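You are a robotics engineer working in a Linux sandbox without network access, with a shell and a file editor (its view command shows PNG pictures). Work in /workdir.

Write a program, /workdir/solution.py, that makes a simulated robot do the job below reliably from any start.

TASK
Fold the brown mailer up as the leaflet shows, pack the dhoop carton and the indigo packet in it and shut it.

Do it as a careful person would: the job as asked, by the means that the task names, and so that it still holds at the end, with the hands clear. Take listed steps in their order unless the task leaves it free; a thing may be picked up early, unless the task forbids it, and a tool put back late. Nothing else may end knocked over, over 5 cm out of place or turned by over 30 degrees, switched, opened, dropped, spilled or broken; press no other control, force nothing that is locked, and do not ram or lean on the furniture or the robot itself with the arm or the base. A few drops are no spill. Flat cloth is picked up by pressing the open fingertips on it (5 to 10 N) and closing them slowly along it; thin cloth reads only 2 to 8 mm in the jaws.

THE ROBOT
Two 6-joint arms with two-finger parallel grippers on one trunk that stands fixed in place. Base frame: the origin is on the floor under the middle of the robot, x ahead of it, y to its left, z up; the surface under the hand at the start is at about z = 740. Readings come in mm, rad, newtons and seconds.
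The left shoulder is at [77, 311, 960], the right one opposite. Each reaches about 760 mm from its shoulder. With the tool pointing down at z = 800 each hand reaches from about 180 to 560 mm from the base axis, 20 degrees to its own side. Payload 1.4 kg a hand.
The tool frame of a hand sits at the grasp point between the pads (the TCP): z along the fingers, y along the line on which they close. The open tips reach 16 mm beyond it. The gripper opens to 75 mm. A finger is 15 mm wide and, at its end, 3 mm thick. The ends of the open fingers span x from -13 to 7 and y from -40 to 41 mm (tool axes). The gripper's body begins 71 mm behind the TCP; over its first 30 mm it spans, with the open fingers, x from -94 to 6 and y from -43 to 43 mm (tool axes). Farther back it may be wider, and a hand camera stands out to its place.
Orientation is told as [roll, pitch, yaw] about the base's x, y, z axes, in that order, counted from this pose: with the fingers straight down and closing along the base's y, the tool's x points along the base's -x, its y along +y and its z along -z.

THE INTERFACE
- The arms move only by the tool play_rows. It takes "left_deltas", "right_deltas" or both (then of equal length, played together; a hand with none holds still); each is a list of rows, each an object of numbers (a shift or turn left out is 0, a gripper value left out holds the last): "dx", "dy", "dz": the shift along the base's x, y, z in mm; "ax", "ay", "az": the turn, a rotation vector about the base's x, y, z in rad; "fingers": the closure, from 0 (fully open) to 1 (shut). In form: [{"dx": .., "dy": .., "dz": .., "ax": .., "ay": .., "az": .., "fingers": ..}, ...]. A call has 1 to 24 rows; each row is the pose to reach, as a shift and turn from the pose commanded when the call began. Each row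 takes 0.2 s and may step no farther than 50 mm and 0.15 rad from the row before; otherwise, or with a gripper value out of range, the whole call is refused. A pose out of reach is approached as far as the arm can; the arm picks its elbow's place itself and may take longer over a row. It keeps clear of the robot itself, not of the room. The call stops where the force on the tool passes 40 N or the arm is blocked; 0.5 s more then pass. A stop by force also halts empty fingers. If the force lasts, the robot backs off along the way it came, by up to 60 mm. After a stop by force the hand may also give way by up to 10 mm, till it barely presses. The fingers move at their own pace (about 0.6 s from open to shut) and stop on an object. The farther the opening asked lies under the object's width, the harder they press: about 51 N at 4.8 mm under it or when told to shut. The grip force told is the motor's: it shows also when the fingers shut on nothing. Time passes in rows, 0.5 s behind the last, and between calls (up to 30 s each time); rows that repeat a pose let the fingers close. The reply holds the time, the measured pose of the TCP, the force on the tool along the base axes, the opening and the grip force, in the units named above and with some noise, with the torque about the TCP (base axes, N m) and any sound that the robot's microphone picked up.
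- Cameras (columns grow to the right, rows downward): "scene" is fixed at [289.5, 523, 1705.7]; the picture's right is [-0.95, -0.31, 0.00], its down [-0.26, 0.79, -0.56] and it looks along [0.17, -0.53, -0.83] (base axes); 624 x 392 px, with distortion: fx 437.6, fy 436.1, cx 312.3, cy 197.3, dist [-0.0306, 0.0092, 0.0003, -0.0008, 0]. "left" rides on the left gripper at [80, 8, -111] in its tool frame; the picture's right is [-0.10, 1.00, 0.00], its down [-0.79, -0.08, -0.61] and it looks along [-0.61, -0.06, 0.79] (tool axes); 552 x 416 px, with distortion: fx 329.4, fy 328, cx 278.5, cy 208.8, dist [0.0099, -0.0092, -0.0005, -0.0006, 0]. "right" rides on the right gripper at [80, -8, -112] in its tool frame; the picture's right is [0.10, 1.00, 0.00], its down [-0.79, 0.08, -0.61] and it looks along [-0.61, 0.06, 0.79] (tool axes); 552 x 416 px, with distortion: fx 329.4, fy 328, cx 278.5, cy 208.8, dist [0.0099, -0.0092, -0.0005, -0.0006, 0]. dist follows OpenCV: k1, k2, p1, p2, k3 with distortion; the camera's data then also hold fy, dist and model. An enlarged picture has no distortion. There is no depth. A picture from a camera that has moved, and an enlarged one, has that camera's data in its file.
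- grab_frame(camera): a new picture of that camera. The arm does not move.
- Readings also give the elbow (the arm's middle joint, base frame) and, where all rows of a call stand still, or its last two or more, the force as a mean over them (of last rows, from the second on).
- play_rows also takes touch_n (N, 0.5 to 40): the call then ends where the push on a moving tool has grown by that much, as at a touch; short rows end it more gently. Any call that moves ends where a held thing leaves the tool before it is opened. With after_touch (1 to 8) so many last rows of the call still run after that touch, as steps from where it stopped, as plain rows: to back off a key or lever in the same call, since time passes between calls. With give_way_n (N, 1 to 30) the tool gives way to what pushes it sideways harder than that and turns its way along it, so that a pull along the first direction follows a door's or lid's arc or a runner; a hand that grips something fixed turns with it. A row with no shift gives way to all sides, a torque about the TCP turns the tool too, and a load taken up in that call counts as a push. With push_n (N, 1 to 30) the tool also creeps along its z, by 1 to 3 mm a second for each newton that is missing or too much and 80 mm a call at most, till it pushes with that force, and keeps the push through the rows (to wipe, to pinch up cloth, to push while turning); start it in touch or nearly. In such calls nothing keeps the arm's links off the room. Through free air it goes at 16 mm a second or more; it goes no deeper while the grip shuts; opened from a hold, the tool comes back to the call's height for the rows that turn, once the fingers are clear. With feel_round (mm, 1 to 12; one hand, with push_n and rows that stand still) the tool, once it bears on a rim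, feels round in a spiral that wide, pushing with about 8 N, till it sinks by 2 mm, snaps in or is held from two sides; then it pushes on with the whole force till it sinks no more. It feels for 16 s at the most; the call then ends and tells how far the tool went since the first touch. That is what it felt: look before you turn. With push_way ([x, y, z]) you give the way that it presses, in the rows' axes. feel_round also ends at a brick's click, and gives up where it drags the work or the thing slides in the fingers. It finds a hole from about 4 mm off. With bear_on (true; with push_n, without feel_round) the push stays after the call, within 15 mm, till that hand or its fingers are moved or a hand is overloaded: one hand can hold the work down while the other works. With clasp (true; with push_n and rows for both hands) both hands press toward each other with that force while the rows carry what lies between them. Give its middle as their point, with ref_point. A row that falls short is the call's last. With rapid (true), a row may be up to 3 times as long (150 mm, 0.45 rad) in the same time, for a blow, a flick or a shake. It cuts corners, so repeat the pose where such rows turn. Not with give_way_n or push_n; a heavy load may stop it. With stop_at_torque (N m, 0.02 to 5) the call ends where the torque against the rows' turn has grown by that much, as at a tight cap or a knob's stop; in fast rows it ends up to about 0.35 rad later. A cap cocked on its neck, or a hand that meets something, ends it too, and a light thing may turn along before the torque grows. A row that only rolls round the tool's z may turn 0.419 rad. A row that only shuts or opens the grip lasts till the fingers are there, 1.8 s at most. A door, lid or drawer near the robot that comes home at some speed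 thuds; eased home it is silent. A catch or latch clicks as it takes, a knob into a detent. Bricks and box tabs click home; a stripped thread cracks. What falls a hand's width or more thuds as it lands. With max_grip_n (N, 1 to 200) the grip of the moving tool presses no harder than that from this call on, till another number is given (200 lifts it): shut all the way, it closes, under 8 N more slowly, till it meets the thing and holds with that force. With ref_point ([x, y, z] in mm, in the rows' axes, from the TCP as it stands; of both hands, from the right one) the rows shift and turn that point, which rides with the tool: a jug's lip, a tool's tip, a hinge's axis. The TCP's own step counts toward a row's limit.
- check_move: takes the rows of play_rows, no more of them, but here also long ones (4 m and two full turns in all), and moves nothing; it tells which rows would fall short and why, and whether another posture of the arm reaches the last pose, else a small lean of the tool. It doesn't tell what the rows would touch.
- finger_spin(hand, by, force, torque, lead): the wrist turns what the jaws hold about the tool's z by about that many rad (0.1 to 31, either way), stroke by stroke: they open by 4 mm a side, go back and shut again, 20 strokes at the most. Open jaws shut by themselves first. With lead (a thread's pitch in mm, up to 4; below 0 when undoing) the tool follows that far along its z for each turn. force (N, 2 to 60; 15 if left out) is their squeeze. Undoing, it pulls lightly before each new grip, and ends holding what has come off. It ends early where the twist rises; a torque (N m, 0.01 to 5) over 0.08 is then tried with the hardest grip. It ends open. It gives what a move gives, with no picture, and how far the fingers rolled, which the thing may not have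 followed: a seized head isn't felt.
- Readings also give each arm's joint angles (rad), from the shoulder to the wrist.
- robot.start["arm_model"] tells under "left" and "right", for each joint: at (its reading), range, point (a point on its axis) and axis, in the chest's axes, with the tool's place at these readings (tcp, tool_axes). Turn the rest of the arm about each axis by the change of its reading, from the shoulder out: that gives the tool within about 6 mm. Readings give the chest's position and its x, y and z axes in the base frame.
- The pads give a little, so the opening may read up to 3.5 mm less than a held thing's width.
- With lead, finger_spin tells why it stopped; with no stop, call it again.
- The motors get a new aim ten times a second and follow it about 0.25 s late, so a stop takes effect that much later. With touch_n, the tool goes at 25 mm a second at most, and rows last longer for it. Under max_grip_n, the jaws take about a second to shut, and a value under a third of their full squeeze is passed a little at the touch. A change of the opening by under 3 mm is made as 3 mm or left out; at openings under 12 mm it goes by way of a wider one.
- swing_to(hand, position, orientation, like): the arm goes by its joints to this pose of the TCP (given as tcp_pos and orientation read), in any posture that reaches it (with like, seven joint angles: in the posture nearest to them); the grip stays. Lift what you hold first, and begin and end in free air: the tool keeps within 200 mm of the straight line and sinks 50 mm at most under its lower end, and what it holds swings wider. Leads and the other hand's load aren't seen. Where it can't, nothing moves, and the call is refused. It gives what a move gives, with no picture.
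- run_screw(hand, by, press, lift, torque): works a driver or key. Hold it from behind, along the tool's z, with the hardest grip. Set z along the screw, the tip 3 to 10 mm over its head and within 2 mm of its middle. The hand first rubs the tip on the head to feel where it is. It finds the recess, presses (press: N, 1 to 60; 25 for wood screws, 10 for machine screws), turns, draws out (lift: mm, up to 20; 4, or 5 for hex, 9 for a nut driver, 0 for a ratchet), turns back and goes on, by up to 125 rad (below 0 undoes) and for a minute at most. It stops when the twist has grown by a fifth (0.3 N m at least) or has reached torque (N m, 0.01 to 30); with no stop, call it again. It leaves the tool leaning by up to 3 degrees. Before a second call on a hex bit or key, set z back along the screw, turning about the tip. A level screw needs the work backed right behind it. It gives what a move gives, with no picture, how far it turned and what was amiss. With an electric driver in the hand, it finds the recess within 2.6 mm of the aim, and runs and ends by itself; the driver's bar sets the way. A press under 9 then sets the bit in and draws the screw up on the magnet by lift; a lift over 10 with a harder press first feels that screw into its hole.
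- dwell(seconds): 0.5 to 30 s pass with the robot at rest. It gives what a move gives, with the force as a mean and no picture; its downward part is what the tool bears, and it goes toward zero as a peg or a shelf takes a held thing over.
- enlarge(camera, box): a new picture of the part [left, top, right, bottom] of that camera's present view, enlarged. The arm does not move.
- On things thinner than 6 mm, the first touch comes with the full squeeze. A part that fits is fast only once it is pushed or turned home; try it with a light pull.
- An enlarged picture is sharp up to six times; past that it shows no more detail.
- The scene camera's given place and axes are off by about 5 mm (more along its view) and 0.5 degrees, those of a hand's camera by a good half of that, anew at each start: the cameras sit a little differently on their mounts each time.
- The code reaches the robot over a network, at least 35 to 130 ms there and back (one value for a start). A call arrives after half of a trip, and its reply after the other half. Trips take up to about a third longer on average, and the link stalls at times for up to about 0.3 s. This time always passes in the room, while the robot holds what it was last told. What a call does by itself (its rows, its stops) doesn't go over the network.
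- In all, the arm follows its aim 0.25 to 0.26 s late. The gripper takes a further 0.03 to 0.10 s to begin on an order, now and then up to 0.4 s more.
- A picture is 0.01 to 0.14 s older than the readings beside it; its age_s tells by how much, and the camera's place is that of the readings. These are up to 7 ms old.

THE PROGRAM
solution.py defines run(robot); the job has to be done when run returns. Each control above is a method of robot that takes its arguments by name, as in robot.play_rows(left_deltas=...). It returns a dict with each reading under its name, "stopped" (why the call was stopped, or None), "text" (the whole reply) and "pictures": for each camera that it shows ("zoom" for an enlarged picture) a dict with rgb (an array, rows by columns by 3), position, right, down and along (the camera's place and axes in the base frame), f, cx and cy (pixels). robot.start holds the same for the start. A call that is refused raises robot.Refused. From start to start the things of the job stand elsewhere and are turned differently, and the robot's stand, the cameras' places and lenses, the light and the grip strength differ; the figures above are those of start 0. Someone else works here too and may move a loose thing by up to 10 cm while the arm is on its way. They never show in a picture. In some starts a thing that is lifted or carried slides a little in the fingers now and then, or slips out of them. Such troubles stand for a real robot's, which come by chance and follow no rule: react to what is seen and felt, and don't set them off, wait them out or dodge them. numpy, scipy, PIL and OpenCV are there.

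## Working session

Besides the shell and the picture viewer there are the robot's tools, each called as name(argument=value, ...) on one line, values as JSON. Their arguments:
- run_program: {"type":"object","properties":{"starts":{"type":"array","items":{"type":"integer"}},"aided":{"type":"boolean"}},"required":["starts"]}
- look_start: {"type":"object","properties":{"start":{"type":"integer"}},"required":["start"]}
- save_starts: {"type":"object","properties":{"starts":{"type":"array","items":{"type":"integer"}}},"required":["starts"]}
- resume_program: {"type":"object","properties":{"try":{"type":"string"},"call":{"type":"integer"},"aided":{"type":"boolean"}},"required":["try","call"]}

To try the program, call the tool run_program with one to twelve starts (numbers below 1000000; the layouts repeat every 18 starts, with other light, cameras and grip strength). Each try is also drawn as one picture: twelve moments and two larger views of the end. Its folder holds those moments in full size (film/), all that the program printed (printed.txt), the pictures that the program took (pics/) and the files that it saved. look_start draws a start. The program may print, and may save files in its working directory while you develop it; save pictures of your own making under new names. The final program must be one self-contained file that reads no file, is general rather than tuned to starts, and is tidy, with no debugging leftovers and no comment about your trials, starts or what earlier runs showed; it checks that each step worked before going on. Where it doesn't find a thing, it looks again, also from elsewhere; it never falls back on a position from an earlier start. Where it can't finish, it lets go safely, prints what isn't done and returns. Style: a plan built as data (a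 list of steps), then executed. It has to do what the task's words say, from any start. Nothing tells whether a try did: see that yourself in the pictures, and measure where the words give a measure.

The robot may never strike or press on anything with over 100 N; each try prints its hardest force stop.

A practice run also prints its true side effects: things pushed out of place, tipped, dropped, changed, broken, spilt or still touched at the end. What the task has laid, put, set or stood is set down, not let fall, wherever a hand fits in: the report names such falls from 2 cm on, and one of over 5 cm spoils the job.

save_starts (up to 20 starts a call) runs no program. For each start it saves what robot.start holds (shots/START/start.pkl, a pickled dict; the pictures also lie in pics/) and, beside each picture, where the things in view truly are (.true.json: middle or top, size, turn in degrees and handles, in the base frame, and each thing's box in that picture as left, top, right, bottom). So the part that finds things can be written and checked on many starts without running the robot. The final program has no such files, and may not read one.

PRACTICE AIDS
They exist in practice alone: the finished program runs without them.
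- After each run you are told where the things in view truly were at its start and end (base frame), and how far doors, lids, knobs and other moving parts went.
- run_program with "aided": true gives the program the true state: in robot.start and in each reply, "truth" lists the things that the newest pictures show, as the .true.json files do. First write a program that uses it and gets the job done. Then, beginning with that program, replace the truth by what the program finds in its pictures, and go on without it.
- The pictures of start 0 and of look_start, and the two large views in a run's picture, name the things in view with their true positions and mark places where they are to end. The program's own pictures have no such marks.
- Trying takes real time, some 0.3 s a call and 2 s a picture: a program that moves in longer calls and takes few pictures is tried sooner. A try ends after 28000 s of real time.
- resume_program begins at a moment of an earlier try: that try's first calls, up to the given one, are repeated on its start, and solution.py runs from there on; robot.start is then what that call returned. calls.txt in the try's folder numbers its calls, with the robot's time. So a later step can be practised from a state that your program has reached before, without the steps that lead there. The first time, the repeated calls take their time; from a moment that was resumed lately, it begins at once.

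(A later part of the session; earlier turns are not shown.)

View /tmp/a.png

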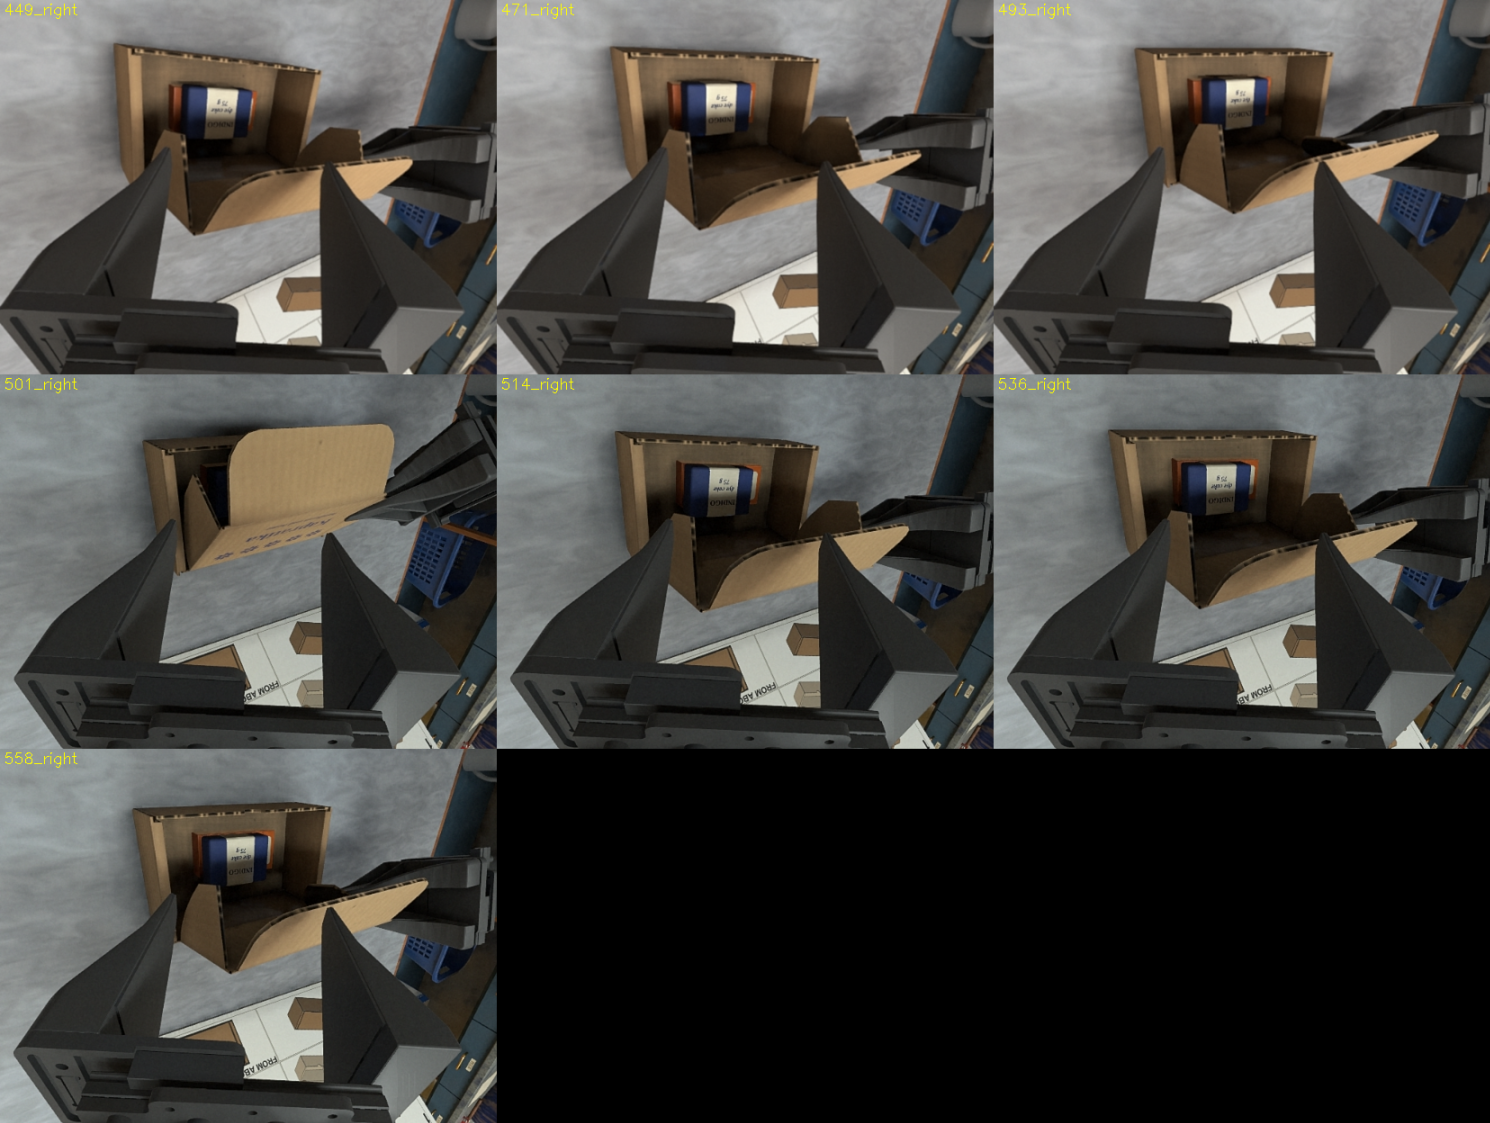

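```bash
cd /workdir && cat dev/wrap.py; cat rl3; cat src/b_arms.py | sed -n 150,353p
```

```text
# ======================= development wrapper =======================
import sys as _sys, types as _types, pickle as _pickle, io as _io, os as _os, time as _time, traceback as _tb, base64 as _b64, zlib as _zlib
_m=_types.ModuleType('sol'); _m.__dict__.update(globals()); _sys.modules['sol']=_m
for _c in list(globals().values()):
    if isinstance(_c,type) and _c.__module__==Trouble.__module__ and _c is not Trouble: _c.__module__='sol'
_NAME={'front':'front wall','back':'back wall','lid':'lid','flap':'tuck flap'}; _SH={'front':'F','back':'B','lid':'L','flap':'T'}
for _s in SIDES:
    for _k,_n,_h in(('front_ear','front ear','fe'),('back_ear','back ear','be'),('wing','lid wing','w'),('outer','outer wall','o'),('top','wall top','t'),('inner','inner wall','i')):
        _NAME[f'{_s}_{_k}']=f'{_s} {_n}'; _SH[f'{_s}_{_k}']=_s[0]+_h
def _log(*a):
    open('log.txt','a').write(' '.join(str(np.round(x,1).tolist()) if isinstance(x,(np.ndarray,float,np.floating)) else str(x) for x in a)+'\n')
def _where():
    f=[x for x in _tb.extract_stack() if x.filename==_tb.extract_stack()[-1].filename and not x.name.startswith(('_','<')) and x.name not in('g','play','move','travel','run','carry_out','look','look_over','set_jaws')]
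    return '/'.join(x.name for x in f[-2:])
def print(*a): _log('!!',*a)
_REPLAY=_pickle.loads(_zlib.decompress(_b64.b64decode(REPLAY))) if REPLAY else []
def _record(r,kind,value):
    if not r.dry: _pickle.dump((r.calls,kind,value),open('events.pkl','ab'))
def _replayed(r,kind):
    r.calls,k,value=_REPLAY.pop(0); assert k==kind,(r.calls,k,kind); _record(r,k,value)
    if not _REPLAY: _log('-- live after call',r.calls)
    return value
class _Proxy:
    def __init__(s,r): s.r=r; s.start=r.start; s.Refused=r.Refused; s.calls=0; s.fresh={}; s.shape=None; s.dry=type(r).__name__=='Fake'
    def __getattr__(s,k):
        f=getattr(s.r,k)
        def g(**kw):
            if _REPLAY: return _replayed(s,k)
            s.calls+=1; r=f(**kw)
            if k!='grab_frame': _record(s,k,{a:b for a,b in r.items() if a not in('pictures','truth','arm_model')})
            if k=='grab_frame':
                for t in r.get('truth',[]): s.fresh[t['name'].replace('brown mailer ','').strip('{}')]=t
            else:
                s.fresh={}
                extra=[l for l in r['text'].split('\n') if not l.startswith(('clock','left_','right_','chest','left joints','right joints','stops so far'))]
                if extra and k!='dwell': _log('  >>',s.calls,_where(),' | '.join(extra)[:260])
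            return r
        return g
def _true_shape(T,guess):
    H={n:T[k] for n,k in _NAME.items() if k in T}
    if not H: return None
    g=Shape(guess,**{n:t['now'] for n,t in H.items()}); free=PLACE+[n for n in CREASES if n not in H]; free.remove('pitch')
    def make(x): return g.but(pitch=x[0],**dict(zip(free,x[1:])))
    def err(x):
        s=make(x); e=[(x[1:][5:]-[g[n] for n in free[5:]])*.02,[x[3]*.1]]
        for n,t in H.items():
            p=PANELS[n]; ax=s.axes(n)@(p.outward[1],-p.outward[0],0); o=np.array(p.outline); u=(o[0,0]+o[-1,0])/2 if p.crease[0]==0 else p.crease[0]
            d=s.point(n,u,p.crease[1])-t['pivot']; a=np.array(t['axis']); a=a*np.sign(a@ax)
            if 'ear' in n or 'wing' in n: d=d-ax*(d@ax)
            e+=[d,(ax-a)*100]
        return np.concatenate(e)
    return make(least_squares(err,[g['pitch']+.01]+[g[n] for n in free]).x),set(H)
def _text(s,seen=None,ref=None):
    t='%.0f,%.0f,%.0f y%.1f p%.0f r%.0f '%tuple(s[n] for n in PLACE)
    return t+' '.join('%s=%.0f'%(_SH[n],s[n])+('(%+.0f)'%(ref[n]-s[n]) if ref and abs(ref[n]-s[n])>2.5 else '') for n in CREASES if (abs(s[n])>1.5 or ref and abs(ref[n])>2.5) and (seen is None or n in seen))
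def _truth(job,guess):
    r=job.hands.robot; t=_true_shape(r.fresh,Shape(r.shape or guess,**{n:guess[n] for n in PLACE}))
    if t: r.shape=t[0]
    return t
def _spy(job,tag=''):
    r=job.hands.robot
    if r.dry or _REPLAY or not OPT.get('spy'): return
    r.grab_frame(camera='scene'); t=_truth(job,job.box)
    if t:
        s=t[0]; tabs=[f'{h[0]}tab v%.1f z%.1f o%.1f t%.1f'%(*np.abs(apply(np.linalg.inv(s.frame('floor'))@s.frame(h+'_inner'),(0,SIDES[h]*(INNER_V+65.8),1.5))[1:]),s[h+'_outer'],s[h+'_top']) for h in SIDES if s[h+'_inner']+s[h+'_top']>140 and h not in job.latched]
        _log('   spy',tag,*(['F%.1f B%.1f z%.0f r%.0f'%(s['front'],s['back'],s['z'],s['roll'])]+tabs if tabs and OPT.get('tabs') else [_text(*t)]))
_views=[]; _view0=Eyes.view
def _view(s,side):
    if _REPLAY: return None
    v=_view0(s,side); _views.append((s.robot.calls,side,v.camera.copy(),[p.astype('f4') for p in s.hands.parts(side)[:-3]+s.hands.parts(OTHER[side])])); return v
_look0=Job.look
def _look(job,*a,**k):
    r=job.hands.robot
    if _REPLAY:
        box,fit=_replayed(r,'look'); job.box=Shape(box)
        if isinstance(fit,str): raise Trouble(fit)
        return fit
    try: fit=_look1(job,*a,**k)
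    except Trouble as e: _record(r,'look',(dict(job.box),str(e))); raise
    _record(r,'look',(dict(job.box),fit and _types.SimpleNamespace(quality=fit.quality,seen=fit.seen))); return fit
def _look1(job,expected=None,*a,**k):
    r=job.hands.robot; expected=expected or job.box; _views.clear(); t0=_time.time(); fit=bad=None
    try: fit=_look0(job,expected,*a,**k)
    except Trouble as e: bad=e
    t=_truth(job,job.box); q='q%.2f n%d'%(fit.quality,fit.seen.sum()) if fit else 'FAILED'
    if t: d=np.linalg.inv(t[0].ground)@job.box.ground; _log(' look',r.calls,_where(),q,'err[%.1f %.1f %.1f]'%(d[0,3],d[1,3],job.box['yaw']-t[0]['yaw']),_text(*t,job.box))
    else: _log(' look',r.calls,_where(),q,'est',_text(job.box))
    _pickle.dump(dict(views=list(_views),expected=dict(expected),doubts={a:b for a,b in k.items() if a!='others'},where=_where(),got=dict(job.box),truth=t and dict(t[0]),seen=t and t[1],things=r.fresh,holds=list(job.holds)),open('look%04d.pkl'%r.calls,'wb'))
    if t and OPT.get('truth') and (bad or OPT['truth']>1 or np.hypot(*d[:2,3])>12): _log('  (truth used)'); job.box=Shape(job.box,**{n:t[0][n] for n in['x','y','yaw',*t[1]]}); return fit
    if bad: raise bad
    return fit
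_find0=find_in_view
def find_in_view(view,item,near):
    if _REPLAY: return _replayed(_RB[0],'item')
    P=_find0(view,item,near); r=_RB[0]; _record(r,'item',P); t=r.fresh.get(item.name); s='none'
    if P is not None: s='%.0f,%.0f y%.0f'%(*P[:2,3],np.degrees(np.arctan2(P[1,0],P[0,0])))
    if t: s+=' true %s y%s t%s'%(t['centre'],t.get('yaw'),t.get('tilt'))
    _log(' item',r.calls,_where(),item.name[:5],s); _pickle.dump(dict(view=_views[-1],item=item.name,got=P,truth=t),open('item%04d.pkl'%r.calls,'wb')); return P
_RB=[]; _share0=share_inside
def share_inside(view,item,box):
    r=_RB[0]
    if _REPLAY: return _replayed(r,'share')
    x=1 if r.dry else _share0(view,item,box); _record(r,'share',x); t=r.fresh.get(item.name); _log(' inside',r.calls,item.name[:5],'%.2f'%x,t and 'true %s y%s t%s'%(apply(np.linalg.inv(box.ground),t['centre']).round(),t.get('yaw'),t.get('tilt'))); return x
_play0=Hands.play
def _play(s,stations,*a,**k):
    _play0(s,stations,*a,**k)
    if OPT.get('spy',0)>1 and OPT.get('in','') in _where(): _spy(s.robot.job)
    if OPT.get('moves') and not s.robot.dry and not _REPLAY and OPT.get('in','') in _where(): _log('    mv',s.robot.calls,_where(),*[x for h in stations for x in(h[0],apply(np.linalg.inv(s.robot.job.box.ground)@s.tool(h),(0,0,TIP)).round().astype(int),'e',(s.read_pose(h)-s.commanded[h])[:3,3].round().astype(int),'F',np.round(s.readings[h+'_ft_force']).astype(int),'w%.1f g%.0f'%(s.opening(h),s.readings[h+'_grip_force']))])
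_wait0=Hands.wait
def _wait(s,sec): _wait0(s,sec); _spy(s.robot.job,'wait')
Eyes.view,Job.look,Hands.play,Hands.wait=_view,_look,_play,_wait
_solve0=solve_calibration; Arm.base=np.eye(4)
def solve_calibration(*a):
    r=_solve0(*a); _log(' cal',len(r[3]),r[3],{h:np.degrees(o.offsets).round(1).tolist() for h,o in r[0].items()},_text(r[2])); return r
Item.__hash__=lambda s:hash(s.name); Item.__eq__=lambda a,b:a.name==b.name
class _Pk(_pickle.Pickler):
    def persistent_id(s,o): return 'robot' if isinstance(o,_Proxy) else None
_marks={}; _carry0=carry_out; _Job0=Job; _run0=run
class _Stop(BaseException): pass
def carry_out(job,step):
    r=job.hands.robot; r.job=job
    if STATE and not _marks and (OPT.get('at') or STATE['name']) not in step.name: return True
    f=_io.BytesIO(); job.hands.readings={k:v for k,v in job.hands.readings.items() if k not in('pictures','truth','arm_model')}; mh=job.__dict__.pop('mishaps'); _Pk(f).dump((job,r.shape)); job.mishaps=mh
    _marks[step.name]=dict(name=step.name,calls=r.calls,job=f.getvalue()); _pickle.dump(_marks,open('state.pkl','wb'))
    if OPT.get('stop') and OPT['stop'] in step.name: raise _Stop
    _log('==',step.name,'call',r.calls,'t=%.0f'%job.hands.readings['clock'],'real %.0f'%(_time.time()-_T0))
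    if r.dry: r.r.step=step.name; r.r.job=job
    return _carry0(job,step)
def Job(robot):
    if not STATE: return _Job0(robot)
    u=_pickle.Unpickler(_io.BytesIO(STATE['job'])); u.persistent_load=lambda p:robot; job,robot.shape=u.load(); robot.calls=STATE['calls']
    job.__dict__={'cleared':set(),'items':{},'packed':[],'load':None,**job.__dict__,'mishaps':(Trouble,robot.Refused)}
    _it={i.name:i for i in(DHOOP,INDIGO)}; job.items={_it[k.name]:v for k,v in job.items.items()}; job.packed=[_it[k.name] for k in job.packed]
    if robot.dry: robot.r.place(job)
    return job
def run(robot):
    global _T0; _T0=_time.time()
    _RB[:]=[_Proxy(robot)]
    try: _run0(_RB[0])
    except _Stop: _log('stopped')
    except Exception as e: _log('CRASH',repr(e),' < '.join('%s:%d'%(x.name,x.lineno) for x in _tb.extract_tb(e.__traceback__)[::-1][:5])); _sys.stdout.write('CRASH')
    _log('end real %.0f'%(_time.time()-_T0))
#!/bin/bash
# compact lid log: rl3 [from call] [to call] [run]
d=${3:-$(ls -d /workdir/runs/*|tail -1)}; sed -E 's/ (l|r)(t|i|o|fe|be)=[^ ]*//g; s/ F=[^ ]*//; s/ B=(89|90|91)( |$)/ /; s/ p-?0 r-?0//; s/ e \[[^]]*\]//g; s/ mv ([0-9]+) [a-z_\/]* / mv \1 /; s/, /,/g' $d/log.txt | awk -v a=${1:-0} -v b=${2:-9999} '/^ *spy/{if(p&&ok)print p; p=$0; sub(/^ *spy/,"",p); next} /^ *mv/{ok=($2>=a&&$2<=b); if(ok)print p, "|" substr($0,7); p=""; next} {if(ok||a==0){if(p)print p; print} p=""; if($1=="look"&&$2>b)exit}' | sed "s/  */ /g" | awk "/>>/{if(n++>3)next} {print}" | cut -c1-170 | head -${4:-45}
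        hand = apply(aim.pose, np.vstack(hand_parts(WIDEST)))
        x, _, z = np.vstack([hand, self.forearm(posture) - LINK_RADIUS]).T
        return min(np.degrees(np.minimum(posture - self.low, self.high - posture)).min(),
                   np.maximum(x - SHELF_FRONT, z - SHELF_TOP).min() / 2,
                   (np.linalg.norm((hand - self.points[0])[:, :2], axis=1).min() - SHOULDER_RADIUS) / 2)

    def easiest(self, choices, aims):
        """The first choice whose aims are all easy to take, or else the least hard one."""
        rooms = []
        for choice in choices:
            rooms.append(min(map(self.room, aims(choice))))
            if rooms[-1] > 7:
                break
        return choices[np.argmax(rooms)]

    def command(self, posture, aim):
        """The pose to ask for: the soft joints must be aimed beyond the posture to give the force."""
        torques = self.jacobian(posture, aim.point)[:3].T @ aim.force / 1000
        return np.linalg.inv(self.base) @ self.forward(posture + torques / JOINT_STIFFNESS - self.offsets)


class Hands:
    """Plays aims on the robot and keeps its last readings."""

    def __init__(self, robot):
        self.robot = robot
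        self.arms = {side: Arm(side, robot.start) for side in SIDES}
        self.readings = robot.start
        self.commanded = {side: arm.tool for side, arm in self.arms.items()}
        self.unsure = set()
        self.clicks = 0

    def read_pose(self, side):
        turn = Rotation.from_euler('xyz', self.readings[f'{side}_orientation']).as_matrix() @ DOWN
        return pose(turn, self.readings[f'{side}_tcp_pos'])

    def joints(self, side):
        return np.array(self.readings[f'{side}_joint angles'])[JOINTS]

    def posture(self, side):
        return self.arms[side].posture_read(self.read_pose(side), self.joints(side))

    def tool(self, side):
        """Where the tool truly is."""
        return self.arms[side].forward(self.posture(side))

    def here(self, side, opening=None):
        tool = self.tool(side)
        return Aim(tool[:3, 3], tool[:3, :3], opening)

    def opening(self, side):
        return self.readings[f'{side}_width']

    def force(self, side):
        return np.linalg.norm(self.readings[f'{side}_ft_force'])

    def parts(self, side):
        """Corner points of the pieces of a hand and of its forearm, in the base frame."""
        tool = self.tool(side)
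        ends = self.arms[side].forearm(self.posture(side))[:, None] + LINK_RADIUS * corners(*[(-1, 1)] * 3)
        return ([apply(tool, part) for part in hand_parts(self.opening(side))]
                + [np.vstack(pair) for pair in zip(ends, ends[1:])])

    def wait(self, seconds):
        self.take(self.robot.dwell(seconds=seconds))

    def take(self, reply):
        self.readings = reply
        self.clicks += sum(line.count('click') for line in reply['text'].splitlines() if line.startswith('heard'))
        return reply

    def set_jaws(self, sides, opening, grip=200, rest=1):
        """The jerk of the jaws on the card can count as a knock, which takes the push off both hands.
        It is then put on again, once."""
        poses = dict(self.commanded)
        work_jaws = partial(self.play, {side: [(poses[side], opening)] for side in sides}, 45, rest, max_grip_n=grip)
        try:
            work_jaws()
        except Trouble:
            self.play({side: [(poses[side], None)] for side in SIDES}, 4, 2)
            work_jaws()

    def release(self, side, opening):
        """Takes the push off a hand, so that it doesn't jump, and opens it."""
        self.move({side: [self.here(side)]}, step=10)
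        self.set_jaws([side], opening, rest=2)

    def pinch(self, sides, least=1.0, most=4.5, grip=200):
        """Shuts the jaws and makes sure that something of the right thickness is between them."""
        self.set_jaws(sides, 0, grip, rest=1 if grip > 50 else 8)
        self.check_grip(sides, least, most)

    def pinch_lightly(self, side):
        """Thin card is first met with the full squeeze, which doesn't always ease off again."""
        for _ in range(5):
            self.set_jaws([side], 0, grip=4, rest=14)
            self.check_grip([side])
            if self.readings[f'{side}_grip_force'] < 10:
                break
            self.set_jaws([side], 14, rest=2)

    def check_grip(self, sides, least=1.0, most=4.5):
        for side in sides:
            if not least < self.opening(side) < most:
                raise Trouble(f'the {side} hand holds {self.opening(side)} mm')

    def move(self, paths, step=40, rest=1, **options):
        """Takes each hand straight from aim to aim, `step` mm a row, and rests at the last."""
        stations = {}
        for side, aims in paths.items():
            arm, posture = self.arms[side], self.posture(side)
            stations[side] = []
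            for aim in aims:
                source = arm.forward(posture)
                twist = difference(aim.pose, source)
                for share in np.linspace(0, 1, 2 + int(np.linalg.norm(twist[3:]) / 0.3))[1:]:
                    posture, _ = arm.inverse(nudged(source, twist * share), posture)
                stations[side].append((arm.command(posture, aim), aim.opening))
        self.play(stations, step, rest, **options)

    def insist(self, side, aim, axes=(1, 1, 1), within=2):
        """Aims on by what the hand still misses along some axes, to get through a resistance of unknown size."""
        for _ in range(4):
            miss = difference(aim.pose, self.tool(side)) * (*axes, 0, 0, 0)
            if np.linalg.norm(miss) > within:
                self.play({side: [(nudged(self.commanded[side], miss), None)]}, 4, 2)

    def travel(self, aims, rest=2):
        """Takes each hand to one aim through free air, joint by joint."""
        stations = {}
        for side, aim in aims.items():
            arm = self.arms[side]
            way = np.linspace(self.posture(side), arm.posture_for(aim)[0], 5)[1:]
            stations[side] = [(arm.command(posture, aim), aim.opening) for posture in way]
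        self.play(stations, 45, rest)
        for side in sorted(self.unsure & set(aims)):
            self.restate(side, stations[side][-1][0])

    def restate(self, side, goal):
        """Rows count from the commanded pose, which is known only roughly after a stop. So it is given anew."""
        angles = Rotation.from_matrix(goal[:3, :3] @ DOWN).as_euler('xyz')
        with suppress(self.robot.Refused):
            self.take(self.robot.swing_to(hand=side, position=goal[:3, 3].tolist(), orientation=angles.tolist(),
                                          like=self.readings[f'{side}_joint angles']))
            self.commanded[side] = goal
            self.unsure.remove(side)

    def play(self, stations, step, rest, **options):
        """Takes the hands through commanded poses, each with an opening, in as many calls as it takes."""
        for _ in range(25):
            rows = {side: path + path[-1:] * rest for side, path in self.rows_through(stations, step).items()}
            done = self.play_once({side: path[:24] for side, path in rows.items()}, options)
            stations, step, rest = {side: path[done:] for side, path in rows.items()}, 45, 0
            if not all(stations.values()):
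                return
        raise Trouble('the hands do not get on')

    def rows_through(self, stations, step):
        rows = {side: [(self.commanded[side], None)] for side in stations}
        for goals in zip(*stations.values()):
            twists = [difference(goal, rows[side][-1][0]) for side, (goal, _) in zip(stations, goals)]
            count = 1 + int(max(max(np.linalg.norm(t[:3]) / step, np.linalg.norm(t[3:]) / 0.13) for t in twists))
            for side, twist, (_, opening) in zip(stations, twists, goals):
                source = rows[side][-1][0]
                rows[side] += [(nudged(source, twist * (k + 1) / count), opening) for k in range(count)]
        return {side: path[1:] for side, path in rows.items()}

    def play_once(self, rows, options):
        """Makes one call and keeps track of the commanded poses. Returns the number of rows that are done with."""
        leads = {side: difference(self.commanded[side], self.read_pose(side)) for side in rows}
        deltas = {f'{side}_deltas': [self.row(side, *goal) for goal in path] for side, path in rows.items()}
        reply = self.take(self.robot.play_rows(**deltas, **options))
        if reply['stopped']:
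            self.commanded = {side: self.read_pose(side) for side in SIDES}
            self.unsure = set(SIDES)
            if 'left the tool' not in reply['stopped']:
                raise Trouble(reply['stopped'])
            return int(re.search(r'row (\d+)', reply['stopped'])[1]) - 1
        short = re.findall(r'(left|right) hand out of reach.*?row (\d+)(.*?)short by ([\d.]+) mm and ([\d.]+)',
                           reply['text'])
        done = int(short[0][1]) if short else max(map(len, rows.values()))
        before = self.commanded | {side: path[done - 2][0] for side, path in rows.items() if done > 1}
        self.commanded |= {side: path[done - 1][0] for side, path in rows.items()}
        for side, _, reason, distance, angle in short:
            self.unsure.add(side)
            if 'would meet' in reason:      # the arm has stopped on its way
                back = difference(before[side], self.commanded[side])
                length = np.linalg.norm(back[:3]) + 100 * np.linalg.norm(back[3:]) + 1e-6
                share = min(1, (float(distance) + 100 * float(angle)) / length)
                self.commanded[side] = nudged(self.commanded[side], back * share)
            else:
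                self.commanded[side] = nudged(self.read_pose(side), leads.get(side, np.zeros(6)))
        for side, _, _, distance, _ in short:
            if float(distance) > 20:
                raise Trouble(f'the {side} hand could not get to its aim')
        return done

    def row(self, side, goal, opening):
        row = dict(zip(('dx', 'dy', 'dz', 'ax', 'ay', 'az'), difference(goal, self.commanded[side]).tolist()))
        if opening is not None:
            row['fingers'] = float(np.clip(1 - opening / WIDEST, 0, 1))
        return row
```

```bash
cd /workdir; ./b moves=1 in=wing "stop=shut the lid" && tail -3 solution.py | cut -c1-100
```

```text
    except _Stop: _log('stopped')
    except Exception as e: _log('CRASH',repr(e),' < '.join('%s:%d'%(x.name,x.lineno) for x in _tb.ex
    _log('end real %.0f'%(_time.time()-_T0))
```

run_program(starts=[270,272], aided=true)

```text
start 270: the program ran to its end; ended at 822 s after 426 calls; force stops 0; side effects: order box lid is still touched; order box left dust is still touched; picture: runs/154_start270/film.png
truly, at the start (base frame, mm): brown mailer middle [413.0, -31.0, 741.0], turned -110.0 degrees; dhoop carton middle [397.0, 266.0, 749.0], turned -153.0 degrees; brown mailer inside top [417.0, -32.0, 743.0], turned -110.0 degrees; indigo packet middle [637.0, -256.0, 751.0], turned -96.0 degrees; brown mailer right inner wall middle [345.0, -216.0, 741.0], turned to 0.0 degrees (shut 90.0, open 0.0); brown mailer right wall top middle [358.0, -183.0, 741.0], turned to 0.0 degrees (shut 90.0, open 0.0); yellow t-shirt middle [494.0, -860.0, 742.0], its own corners (two of the hem, then the upper outer ends) [[289.0, -1011.0, 742.0], [290.0, -710.0, 743.0], [596.0, -630.0, 743.0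], [596.0, -1091.0, 743.0]], the middle of its top edge [674.0, -860.0, 742.0], 100% lying open; brown mailer right outer wall middle [370.0, -149.0, 741.0], turned to -0.0 degrees (shut 90.0, open 0.0); brown mailer right back ear middle [456.0, -169.0, 741.0], turned to 0.0 degrees (shut 90.0, open 0.0)
truly, at the end (base frame, mm): brown mailer middle [447.0, -9.0, 741.0], turned -94.0 degrees; dhoop carton middle [445.0, -7.0, 752.0], turned 88.0 degrees; brown mailer inside top [451.0, -9.0, 743.0], turned -94.0 degrees; indigo packet middle [447.0, -15.0, 772.0], turned -93.0 degrees; brown mailer left lid wing middle [478.0, 54.0, 857.0], turned to 134.7 degrees (shut 90.0, open 0.0); brown mailer left wall top middle [453.0, 81.0, 807.0], turned to 87.8 degrees (shut 90.0, open 0.0); brown mailer lid middle [491.0, -12.0, 860.0], turned to 11.3 degrees (shut 90.0, open 0.0); brown mailer left inner wall middle [453.0, 77.0, 775.0], turned to 91.6 degrees (shut 90.0, open 0.0); brown mailer left outer wall middle [453.0, 84.0, 774.0], turned to 89.6 degrees (shut 90.0, open 0.0); brown mailer tuck flap middle [452.0, -9.0, 924.0], turned to 55.8 degrees (shut 90.0, open 0.0); brown mailer right lid wing middle [462.0, -91.0, 855.0], turned to 93.0 degrees (shut 90.0, open 0.0); brown mailer left front ear middle [421.0, 83.0, 773.0], turned to 89.5 degrees (shut 90.0, open 0.0); brown mailer back wall middle [503.0, -13.0, 774.0], turned to 90.9 degrees (shut 90.0, open 0.0); brown mailer right wall top middle [441.0, -99.0, 807.0], turned to 89.1 degrees (shut 90.0, open 0.0); brown mailer front wall middle [390.0, -5.0, 774.0], turned to 89.5 degrees (shut 90.0, open 0.0); brown mailer right inner wall middle [441.0, -95.0, 775.0], turned to 90.2 degrees (shut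 90.0, open 0.0)
truly, parts that move: brown mailer right inner wall turns from 90 (shut) to 0 (open) degrees: 0 at the start, 0 to 106.9 on the way, 90.2 at the end; brown mailer right wall top turns from 90 (shut) to 0 (open) degrees: 0 at the start, -0.4 to 91.1 on the way, 89.1 at the end; brown mailer right outer wall turns from 90 (shut) to 0 (open) degrees: -0 at the start, -4.3 to 90.5 on the way, 89.6 at the end; brown mailer right back ear turns from 90 (shut) to 0 (open) degrees: 0 at the start, -13.3 to 144.4 on the way, 89.5 at the end; brown mailer left front ear turns from 90 (shut) to 0 (open) degrees: -0 at the start, -6.5 to 144.3 on the way, 89.5 at the end; brown mailer left outer wall turns from 90 (shut) to 0 (open) degrees: -0 at the start, -4.5 to 90.4 on the way, 89.6 at the end; brown mailer front wall turns from 90 (shut) to 0 (open) degrees: 0 at the start, -1.3 to 139.2 on the way, 89.5 at the end; brown mailer left wall top turns from 90 (shut) to 0 (open) degrees: 0 at the start, 0 to 90.1 on the way, 87.8 at the end

start 272: the program ran to its end; ended at 812 s after 419 calls; force stops 0; side effects: order box lid is still touched; order box left dust is still touched; picture: runs/154_start272/film.png
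truly, at the start (base frame, mm): brown mailer middle [345.0, 46.0, 741.0], turned -83.0 degrees; dhoop carton middle [416.0, 356.0, 749.0], turned -131.0 degrees; brown mailer inside top [349.0, 46.0, 743.0], turned -83.0 degrees; indigo packet middle [522.0, -187.0, 751.0], turned -137.0 degrees; brown mailer left inner wall middle [320.0, 241.0, 741.0], turned to 0.0 degrees (shut 90.0, open 0.0); brown mailer left wall top middle [324.0, 206.0, 741.0], turned to 0.0 degrees (shut 90.0, open 0.0); brown mailer left outer wall middle [329.0, 171.0, 741.0], turned to -0.0 degrees (shut 90.0, open 0.0); brown mailer left back ear middle [417.0, 171.0, 741.0], turned to 0.0 degrees (shut 90.0, open 0.0); brown mailer left front ear middle [243.0, 149.0, 741.0], turned to -0.0 degrees (shut 90.0, open 0.0); brown mailer left lid wing middle [506.0, 173.0, 741.0], turned to 0.0 degrees (shut 90.0, open 0.0); brown mailer back wall middle [433.0, 57.0, 741.0], turned to -0.0 degrees (shut 90.0, open 0.0); brown mailer front wall middle [257.0, 34.0, 741.0], turned to 0.0 degrees (shut 90.0, open 0.0); brown mailer lid middle [520.0, 68.0, 741.0], turned to -0.0 degrees (shut 90.0, open 0.0); brown mailer right outer wall middle [361.0, -79.0, 741.0], turned to -0.0 degrees (shut 90.0, open 0.0); brown mailer right back ear middle [446.0, -57.0, 741.0], turned to 0.0 degrees (shut 90.0, open 0.0); brown mailer right front ear middle [272.0, -79.0, 741.0], turned to -0.0 degrees (shut 90.0, open 0.0)
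truly, at the end (base frame, mm): brown mailer middle [448.0, -1.0, 741.0], turned -92.0 degrees; dhoop carton middle [442.0, 10.0, 752.0], turned 88.0 degrees; brown mailer inside top [452.0, -1.0, 743.0], turned -92.0 degrees; indigo packet middle [443.0, -5.0, 772.0], turned -91.0 degrees; brown mailer left lid wing middle [480.0, 60.0, 857.0], turned to 143.9 degrees (shut 90.0, open 0.0); brown mailer left wall top middle [452.0, 89.0, 807.0], turned to 88.3 degrees (shut 90.0, open 0.0); brown mailer lid middle [492.0, -3.0, 860.0], turned to 12.0 degrees (shut 90.0, open 0.0); brown mailer left inner wall middle [451.0, 85.0, 775.0], turned to 91.0 degrees (shut 90.0, open 0.0); brown mailer left outer wall middle [452.0, 93.0, 774.0], turned to 89.6 degrees (shut 90.0, open 0.0); brown mailer tuck flap middle [453.0, -1.0, 924.0], turned to 55.8 degrees (shut 90.0, open 0.0); brown mailer right lid wing middle [465.0, -82.0, 855.0], turned to 94.0 degrees (shut 90.0, open 0.0); brown mailer left front ear middle [420.0, 90.0, 773.0], turned to 89.5 degrees (shut 90.0, open 0.0); brown mailer back wall middle [504.0, -3.0, 774.0], turned to 90.8 degrees (shut 90.0, open 0.0); brown mailer front wall middle [391.0, 1.0, 774.0], turned to 89.5 degrees (shut 90.0, open 0.0); brown mailer right wall top middle [445.0, -91.0, 807.0], turned to 88.4 degrees (shut 90.0, open 0.0); brown mailer right front ear middle [413.0, -90.0, 773.0], turned to 89.5 degrees (shut 90.0, open 0.0)
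truly, parts that move: brown mailer left inner wall turns from 90 (shut) to 0 (open) degrees: 0 at the start, 0 to 108.4 on the way, 91 at the end; brown mailer left wall top turns from 90 (shut) to 0 (open) degrees: 0 at the start, -0.3 to 98 on the way, 88.3 at the end; brown mailer left outer wall turns from 90 (shut) to 0 (open) degrees: -0 at the start, -4.7 to 90.4 on the way, 89.6 at the end; brown mailer left back ear turns from 90 (shut) to 0 (open) degrees: 0 at the start, -14.3 to 145 on the way, 89.5 at the end; brown mailer left front ear turns from 90 (shut) to 0 (open) degrees: -0 at the start, -6.4 to 144.6 on the way, 89.5 at the end; brown mailer left lid wing turns from 90 (shut) to 0 (open) degrees: 0 at the start, -3.2 to 145.5 on the way, 143.9 at the end; brown mailer back wall turns from 90 (shut) to 0 (open) degrees: -0 at the start, -0 to 143 on the way, 90.8 at the end; brown mailer front wall turns from 90 (shut) to 0 (open) degrees: 0 at the start, -1.3 to 139.2 on the way, 89.5 at the end
```

```bash
cd /workdir; for s in 270 272; do echo "#### $s"; sed -n '/== fold the tuck flap/,$p' runs/154_start$s/log.txt | sed -E 's/ (l|r)(t|i|o|fe|be)=[^ ]*//g; s/ p-?0 r-?0//; s/, /,/g' | cut -c1-210; done
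```

```text
#### 270
== fold the tuck flap call 381 t=747 real 1184
 look 384 fold_flap/raise_lid q0.87 n704 err[3.3 0.7 -0.1] 390,-12,-0 y2.4 L=-39
 look 391 fold_flap/raise_lid q0.87 n239 err[2.6 3.4 -0.1] 445,-7,1 y-1.8 p-0 r-1 F=89(+3) B=90 L=38
 look 413 fold_flap q0.76 n174 err[3.7 1.5 -0.4] 446,-5,0 y-1.8 F=89(+3) B=91 L=38 T=56 lw=2
== fold the wings call 413 t=793 real 1275
    mv 414 fold_wings/crease_wings l [38,67,132] e [1,-3,9] F [-2,-2,2] w2.2 g51
    mv 415 crease_wings/come_beside_lid r [14,-241,223] e [2,0,-4] F [-3,1,-2] w74.8 g0
    mv 416 crease_wings/come_beside_lid r [36,-193,146] e [0,-1,-1] F [1,-1,1] w59.8 g0
    mv 417 crease_wings/sweep_wings r [84,-116,136] e [1,2,2] F [-1,0,0] w55.0 g0
    mv 418 crease_wings/sweep_wings r [32,-54,118] e [2,-4,-3] F [1,-2,0] w22.2 g1 l [39,68,132] e [1,-1,4] F [-1,0,1] w2.2 g51
    mv 419 fold_wings/crease_wings l [38,67,132] e [0,-1,4] F [-2,-1,0] w36.3 g0
    mv 420 fold_wings/crease_wings l [35,156,151] e [1,1,-1] F [0,-1,0] w36.3 g0
    mv 421 crease_wings/sweep_wings l [83,118,136] e [-1,1,2] F [-2,-1,0] w55.2 g0
    mv 422 crease_wings/sweep_wings l [36,59,117] e [6,7,-3] F [1,1,-1] w22.0 g1 r [32,-53,117] e [2,-4,-3] F [2,-1,-1] w21.8 g0
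    mv 423 fold_wings r [5,-50,113] e [1,0,0] F [4,-1,-3] w75.0 g0
    mv 424 fold_wings r [12,-239,227] e [-1,2,0] F [-8,2,-3] w60.1 g0
    mv 425 fold_wings r [-30,-90,196] e [-2,1,1] F [-2,-1,-1] w75.0 g0
 look 426 fold_wings q0.71 n257 err[4.3 2.3 0.2] 447,-9,0 y-3.9 F=90(+17) B=91 L=11 T=56 lw=135 rw=93
stopped
end real 1344
#### 272
== fold the tuck flap call 380 t=744 real 1200
 look 383 fold_flap/raise_lid q0.89 n663 err[2.1 0.1 0.3] 390,-2,-0 y0.4 L=-39(-4)
 look 390 fold_flap/raise_lid q0.81 n235 err[2.8 3.8 0.3] 445,-6,-0 y-1.2 F=89(+3) B=91 L=38
 look 406 fold_flap q0.83 n166 err[2.3 2.3 0.2] 447,-6,-0 y-1.3 F=89(+3) B=91 L=38 T=56
== fold the wings call 406 t=783 real 1278
    mv 407 fold_wings/crease_wings l [36,67,131] e [-1,-3,8] F [-1,0,1] w2.2 g58
    mv 408 crease_wings/come_beside_lid r [13,-241,225] e [1,0,-2] F [10,-2,2] w75.1 g0
    mv 409 crease_wings/come_beside_lid r [36,-192,146] e [0,0,-1] F [1,-1,-1] w59.9 g0
    mv 410 crease_wings/sweep_wings r [82,-117,137] e [-2,0,3] F [-3,0,0] w55.1 g0
    mv 411 crease_wings/sweep_wings r [31,-53,120] e [0,-3,-1] F [0,-2,1] w22.2 g0 l [37,69,131] e [-2,1,3] F [1,2,2] w2.2 g58
    mv 412 fold_wings/crease_wings l [37,68,131] e [-1,-1,3] F [0,0,0] w36.3 g0
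    mv 413 fold_wings/crease_wings l [33,156,148] e [-2,0,-5] F [2,1,0] w36.3 g0
    mv 414 crease_wings/sweep_wings l [83,118,136] e [-1,1,1] F [-2,0,0] w55.1 g0
    mv 415 crease_wings/sweep_wings l [36,60,120] e [5,7,-1] F [1,2,0] w21.8 g1 r [32,-50,118] e [2,-1,-3] F [1,0,0] w21.5 g1
    mv 416 fold_wings r [6,-49,112] e [1,0,-2] F [2,1,-1] w74.7 g0
    mv 417 fold_wings r [11,-239,229] e [-1,2,2] F [-7,2,-2] w59.9 g0
    mv 418 fold_wings r [-29,-93,198] e [0,-2,3] F [-1,0,0] w74.7 g0
 look 419 fold_wings q0.78 n266 err[2.5 2.4 0.3] 448,-1,-0 y-2.2 F=90 B=91 L=12 T=56 lw=144 rw=94
stopped
end real 1346
```

```bash
cd /workdir; grep -H "look.* fold_wings " runs/14[0-9]_*/log.txt runs/15*/log.txt 2>/dev/null | sed -E 's/ (l|r)(t|i|o|fe|be)=[^ ]*//g; s/ p-?0 r-?0//; s/log.txt//; s/runs.//' | cut -c1-150 | head -40; cat dev/split.py; cat dev/x4.py | head -30
```

```text
140_start151/: look 410 fold_wings q0.74 n262 err[2.7 1.7 -0.1] 440,-12,0 y-1.2 F=90(+17) B=91 L=13 T=52(+4) lw=123 rw=92
141_start151/: look 410 fold_wings q0.75 n280 err[2.7 1.2 -0.2] 441,6,-0 y-2.4 F=90 B=91 L=12 T=52 lw=147(-4) rw=94
143_start174/: look 415 fold_wings q0.58 n189 err[0.6 2.2 -0.0] 436,-9,-0 y-1.7 F=90(+18) B=91(+3) L=13(-3) T=53(+5) lw=139(+3) rw=94
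143_start175/: look 405 fold_wings q0.66 n246 err[1.8 1.4 0.4] 441,0,0 y-2.9 F=90(+8) B=91(+3) L=12(-3) T=51 lw=144 rw=94
143_start176/: look 401 fold_wings q0.64 n212 err[1.5 1.0 0.8] 442,11,-0 y-2.2 F=90(+18) B=91(+3) L=12(-3) T=49 lw=150(-7) rw=94
143_start177/: look 381 fold_wings q0.71 n245 err[1.9 1.9 0.7] 441,-1,-0 y-3.3 F=90(+12) B=91 L=12 T=51 lw=143 rw=94
143_start178/: look 439 fold_wings q0.67 n258 err[1.7 1.6 0.6] 441,0,-0 y-0.7 F=90(+5) B=91 L=12 T=49 lw=143 rw=93
143_start179/: look 401 fold_wings q0.70 n269 err[1.5 -0.4 0.2] 441,-3,0 y-2.4 F=90(+18) B=91(+3) L=12(-3) T=51(+3) lw=145 rw=94
143_start180/: look 430 fold_wings q0.64 n219 err[2.9 2.5 -0.1] 442,-7,0 y-2.9 F=90(+16) B=91 L=12 T=53(+4) lw=133(+10) rw=92
143_start181/: look 404 fold_wings q0.70 n274 err[1.8 -0.1 -0.1] 424,12,-0 y10.9 F=90(+13) B=91 L=12 T=47(+3) lw=6(+144) rw=93
143_start182/: look 485 fold_wings q0.76 n261 err[3.2 2.6 0.4] 449,3,-0 y-2.2 F=90(+12) B=91 L=12 T=52 lw=147(-4) rw=94
143_start183/: look 382 fold_wings q0.73 n258 err[0.2 1.4 0.8] 435,-13,-0 y-1.4 F=90(+12) B=91 L=12 T=54(+3) lw=130 rw=94
143_start184/: look 404 fold_wings q0.74 n242 err[3.1 1.2 0.4] 440,-5,0 y-2.4 F=90(+19) B=91 L=12 T=51(+3) lw=139(+4) rw=93
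143_start185/: look 400 fold_wings q0.73 n277 err[1.8 2.2 0.2] 443,-0,0 y-2.3 F=90(+19) B=91 L=12 T=53 lw=140(+3) rw=93
144_start181/: look 404 fold_wings q0.71 n226 err[1.3 -0.0 0.5] 444,9,-0 y-3.3 F=90(+20) B=91(+3) L=12(-3) T=47 lw=153(-10) rw=94
145_start181/: look 404 fold_wings q0.57 n233 err[1.7 0.2 -0.7] 425,20,-0 y18.5 F=90(+13) B=91 L=12(+4) T=47 lw=1(+141) rw=81
145_start181/: look 452 fold_wings q0.74 n256 err[1.6 0.6 0.5] 448,-17,0 y-1.6 F=90 B=91(+3) L=14(-4) T=46 lw=130(+3) rw=96
146_start186/: look 419 fold_wings q0.72 n238 err[5.1 0.7 -0.0] 444,-5,0 y-4.5 F=90(+14) B=91 L=12 T=56 lw=147(-3) rw=93
146_start187/: look 398 fold_wings q0.73 n257 err[2.7 1.5 -0.2] 444,4,0 y-3.5 F=90(+6) B=91 L=12 T=50 lw=150(-6) rw=94
146_start188/: look 393 fold_wings q0.81 n260 err[-3.0 1.4 0.4] 437,-1,-0 y-1.0 F=90 B=91 L=14 T=51(+3) lw=145 rw=95
146_start189/: look 439 fold_wings q0.75 n255 err[2.5 1.0 -0.0] 441,12,0 y-2.4 F=90(+16) B=91 L=12(-3) T=51 lw=155(-12) rw=94
146_start190/: look 408 fold_wings q0.72 n218 err[4.0 1.5 -0.3] 449,-7,-0 y-2.8 F=90(+18) B=91 L=12 T=59 lw=141 rw=94
146_start191/: look 441 fold_wings q0.73 n232 err[4.0 1.7 -0.4] 446,-4,0 y-2.9 F=90(+18) B=91 L=12 T=52 lw=147(-4) rw=94
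146_start192/: look 414 fold_wings q0.71 n245 err[-0.0 1.3 0.5] 443,-3,0 y-2.3 F=90(+16) B=91(+3) L=13(-4) T=48 lw=150(-7) rw=94
146_start193/: look 436 fold_wings q0.61 n227 err[1.9 0.2 0.7] 435,3,-0 y-1.7 F=90(+8) B=91 L=12(-3) T=54 lw=154(-12) rw=94
146_start194/: look 394 fold_wings q0.67 n263 err[2.2 2.0 0.8] 441,0,-0 y-1.6 F=90(+10) B=91 L=12 T=51 lw=152(-9) rw=94
146_start195/: look 411 fold_wings q0.75 n271 err[1.9 2.3 0.5] 443,-1,0 y-1.9 F=90(+10) B=91 L=12 T=50 lw=151(-4) rw=94
146_start196/: look 451 fold_wings q0.75 n247 err[2.2 1.2 0.8] 446,2,0 y-2.8 F=90(+16) B=91 L=12 T=54(+4) lw=148(-6) rw=94
146_start197/: look 399 fold_wings q0.72 n231 err[1.8 1.8 0.7] 445,-4,0 y-3.3 F=90(+16) B=91 L=12(-3) T=46 lw=148(-5) rw=94
149_start218/: look 425 fold_wings q0.73 n256 err[2.8 2.7 0.5] 445,-5,-0 y-1.8 F=90(+16) B=91 L=12 T=58 lw=140(+3) rw=94
149_start219/: look 417 fold_wings q0.71 n260 err[1.0 1.4 0.8] 439,-18,0 y-2.8 F=90(+10) B=91 L=12 T=45 lw=132 rw=94
149_start243/: look 462 fold_wings q0.74 n248 err[2.8 2.0 0.6] 446,5,0 y-2.2 F=90(+19) B=91 L=12 T=54 lw=150(-11) rw=93
149_start251/: look 398 fold_wings q0.70 n281 err[2.0 0.4 0.1] 443,-2,-0 y-3.0 F=90(+18) B=91 L=12 T=47 lw=144 rw=94
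154_start270/: look 426 fold_wings q0.71 n257 err[4.3 2.3 0.2] 447,-9,0 y-3.9 F=90(+17) B=91 L=11 T=56 lw=135 rw=93
154_start272/: look 419 fold_wings q0.78 n266 err[2.5 2.4 0.3] 448,-1,-0 y-2.2 F=90 B=91 L=12 T=56 lw=144 rw=94

_play1=Hands.play
def _split(s,stations,step,rest,**k):
    if OPT.get('in','') not in _where() or _REPLAY: return _play1(s,stations,step,rest,**k)
    n=len(next(iter(stations.values())))
    for i in range(n):
        try: _play1(s,{h:p[i:i+1] for h,p in stations.items()},step,rest if i==n-1 else 0,**k)
        finally:
            if OPT.get('joints'): _log('      j',*[np.degrees(s.joints(h)).round().astype(int) for h in stations])
Hands.play=_split

_sweep0 = sweep_wings; _n = []
def sweep_wings(job, sides, firm=None, then=None):
    if sides == ['left'] and not _n:
        _n.append(1); firm = replace(firm.backed(22), opening=30)
    _sweep0(job, sides, firm, then)
```

```bash
cd /workdir && python3 - <<'E'
import glob,os,cv2,numpy as np
# the picture taken at the end of fold_wings in every unaided try
tiles=[]
for d in sorted(glob.glob('runs/15[13]_start*')):
    p=sorted(glob.glob(d+'/pics/*.png'),key=lambda f:int(os.path.basename(f).split('_')[0]))
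    f=p[-4]; im=cv2.imread(f)[60:260,230:500].copy()
    cv2.putText(im,d[-3:]+' '+os.path.basename(f)[:-4],(4,16),0,0.5,(0,0,255),2); tiles.append(cv2.resize(im,None,fx=.92,fy=.92,interpolation=cv2.INTER_AREA))
cv2.imwrite('/tmp/a.png',np.vstack([np.hstack(tiles[i:i+6]) for i in range(0,len(tiles),6)]))
E
```

```text
(no output)
```

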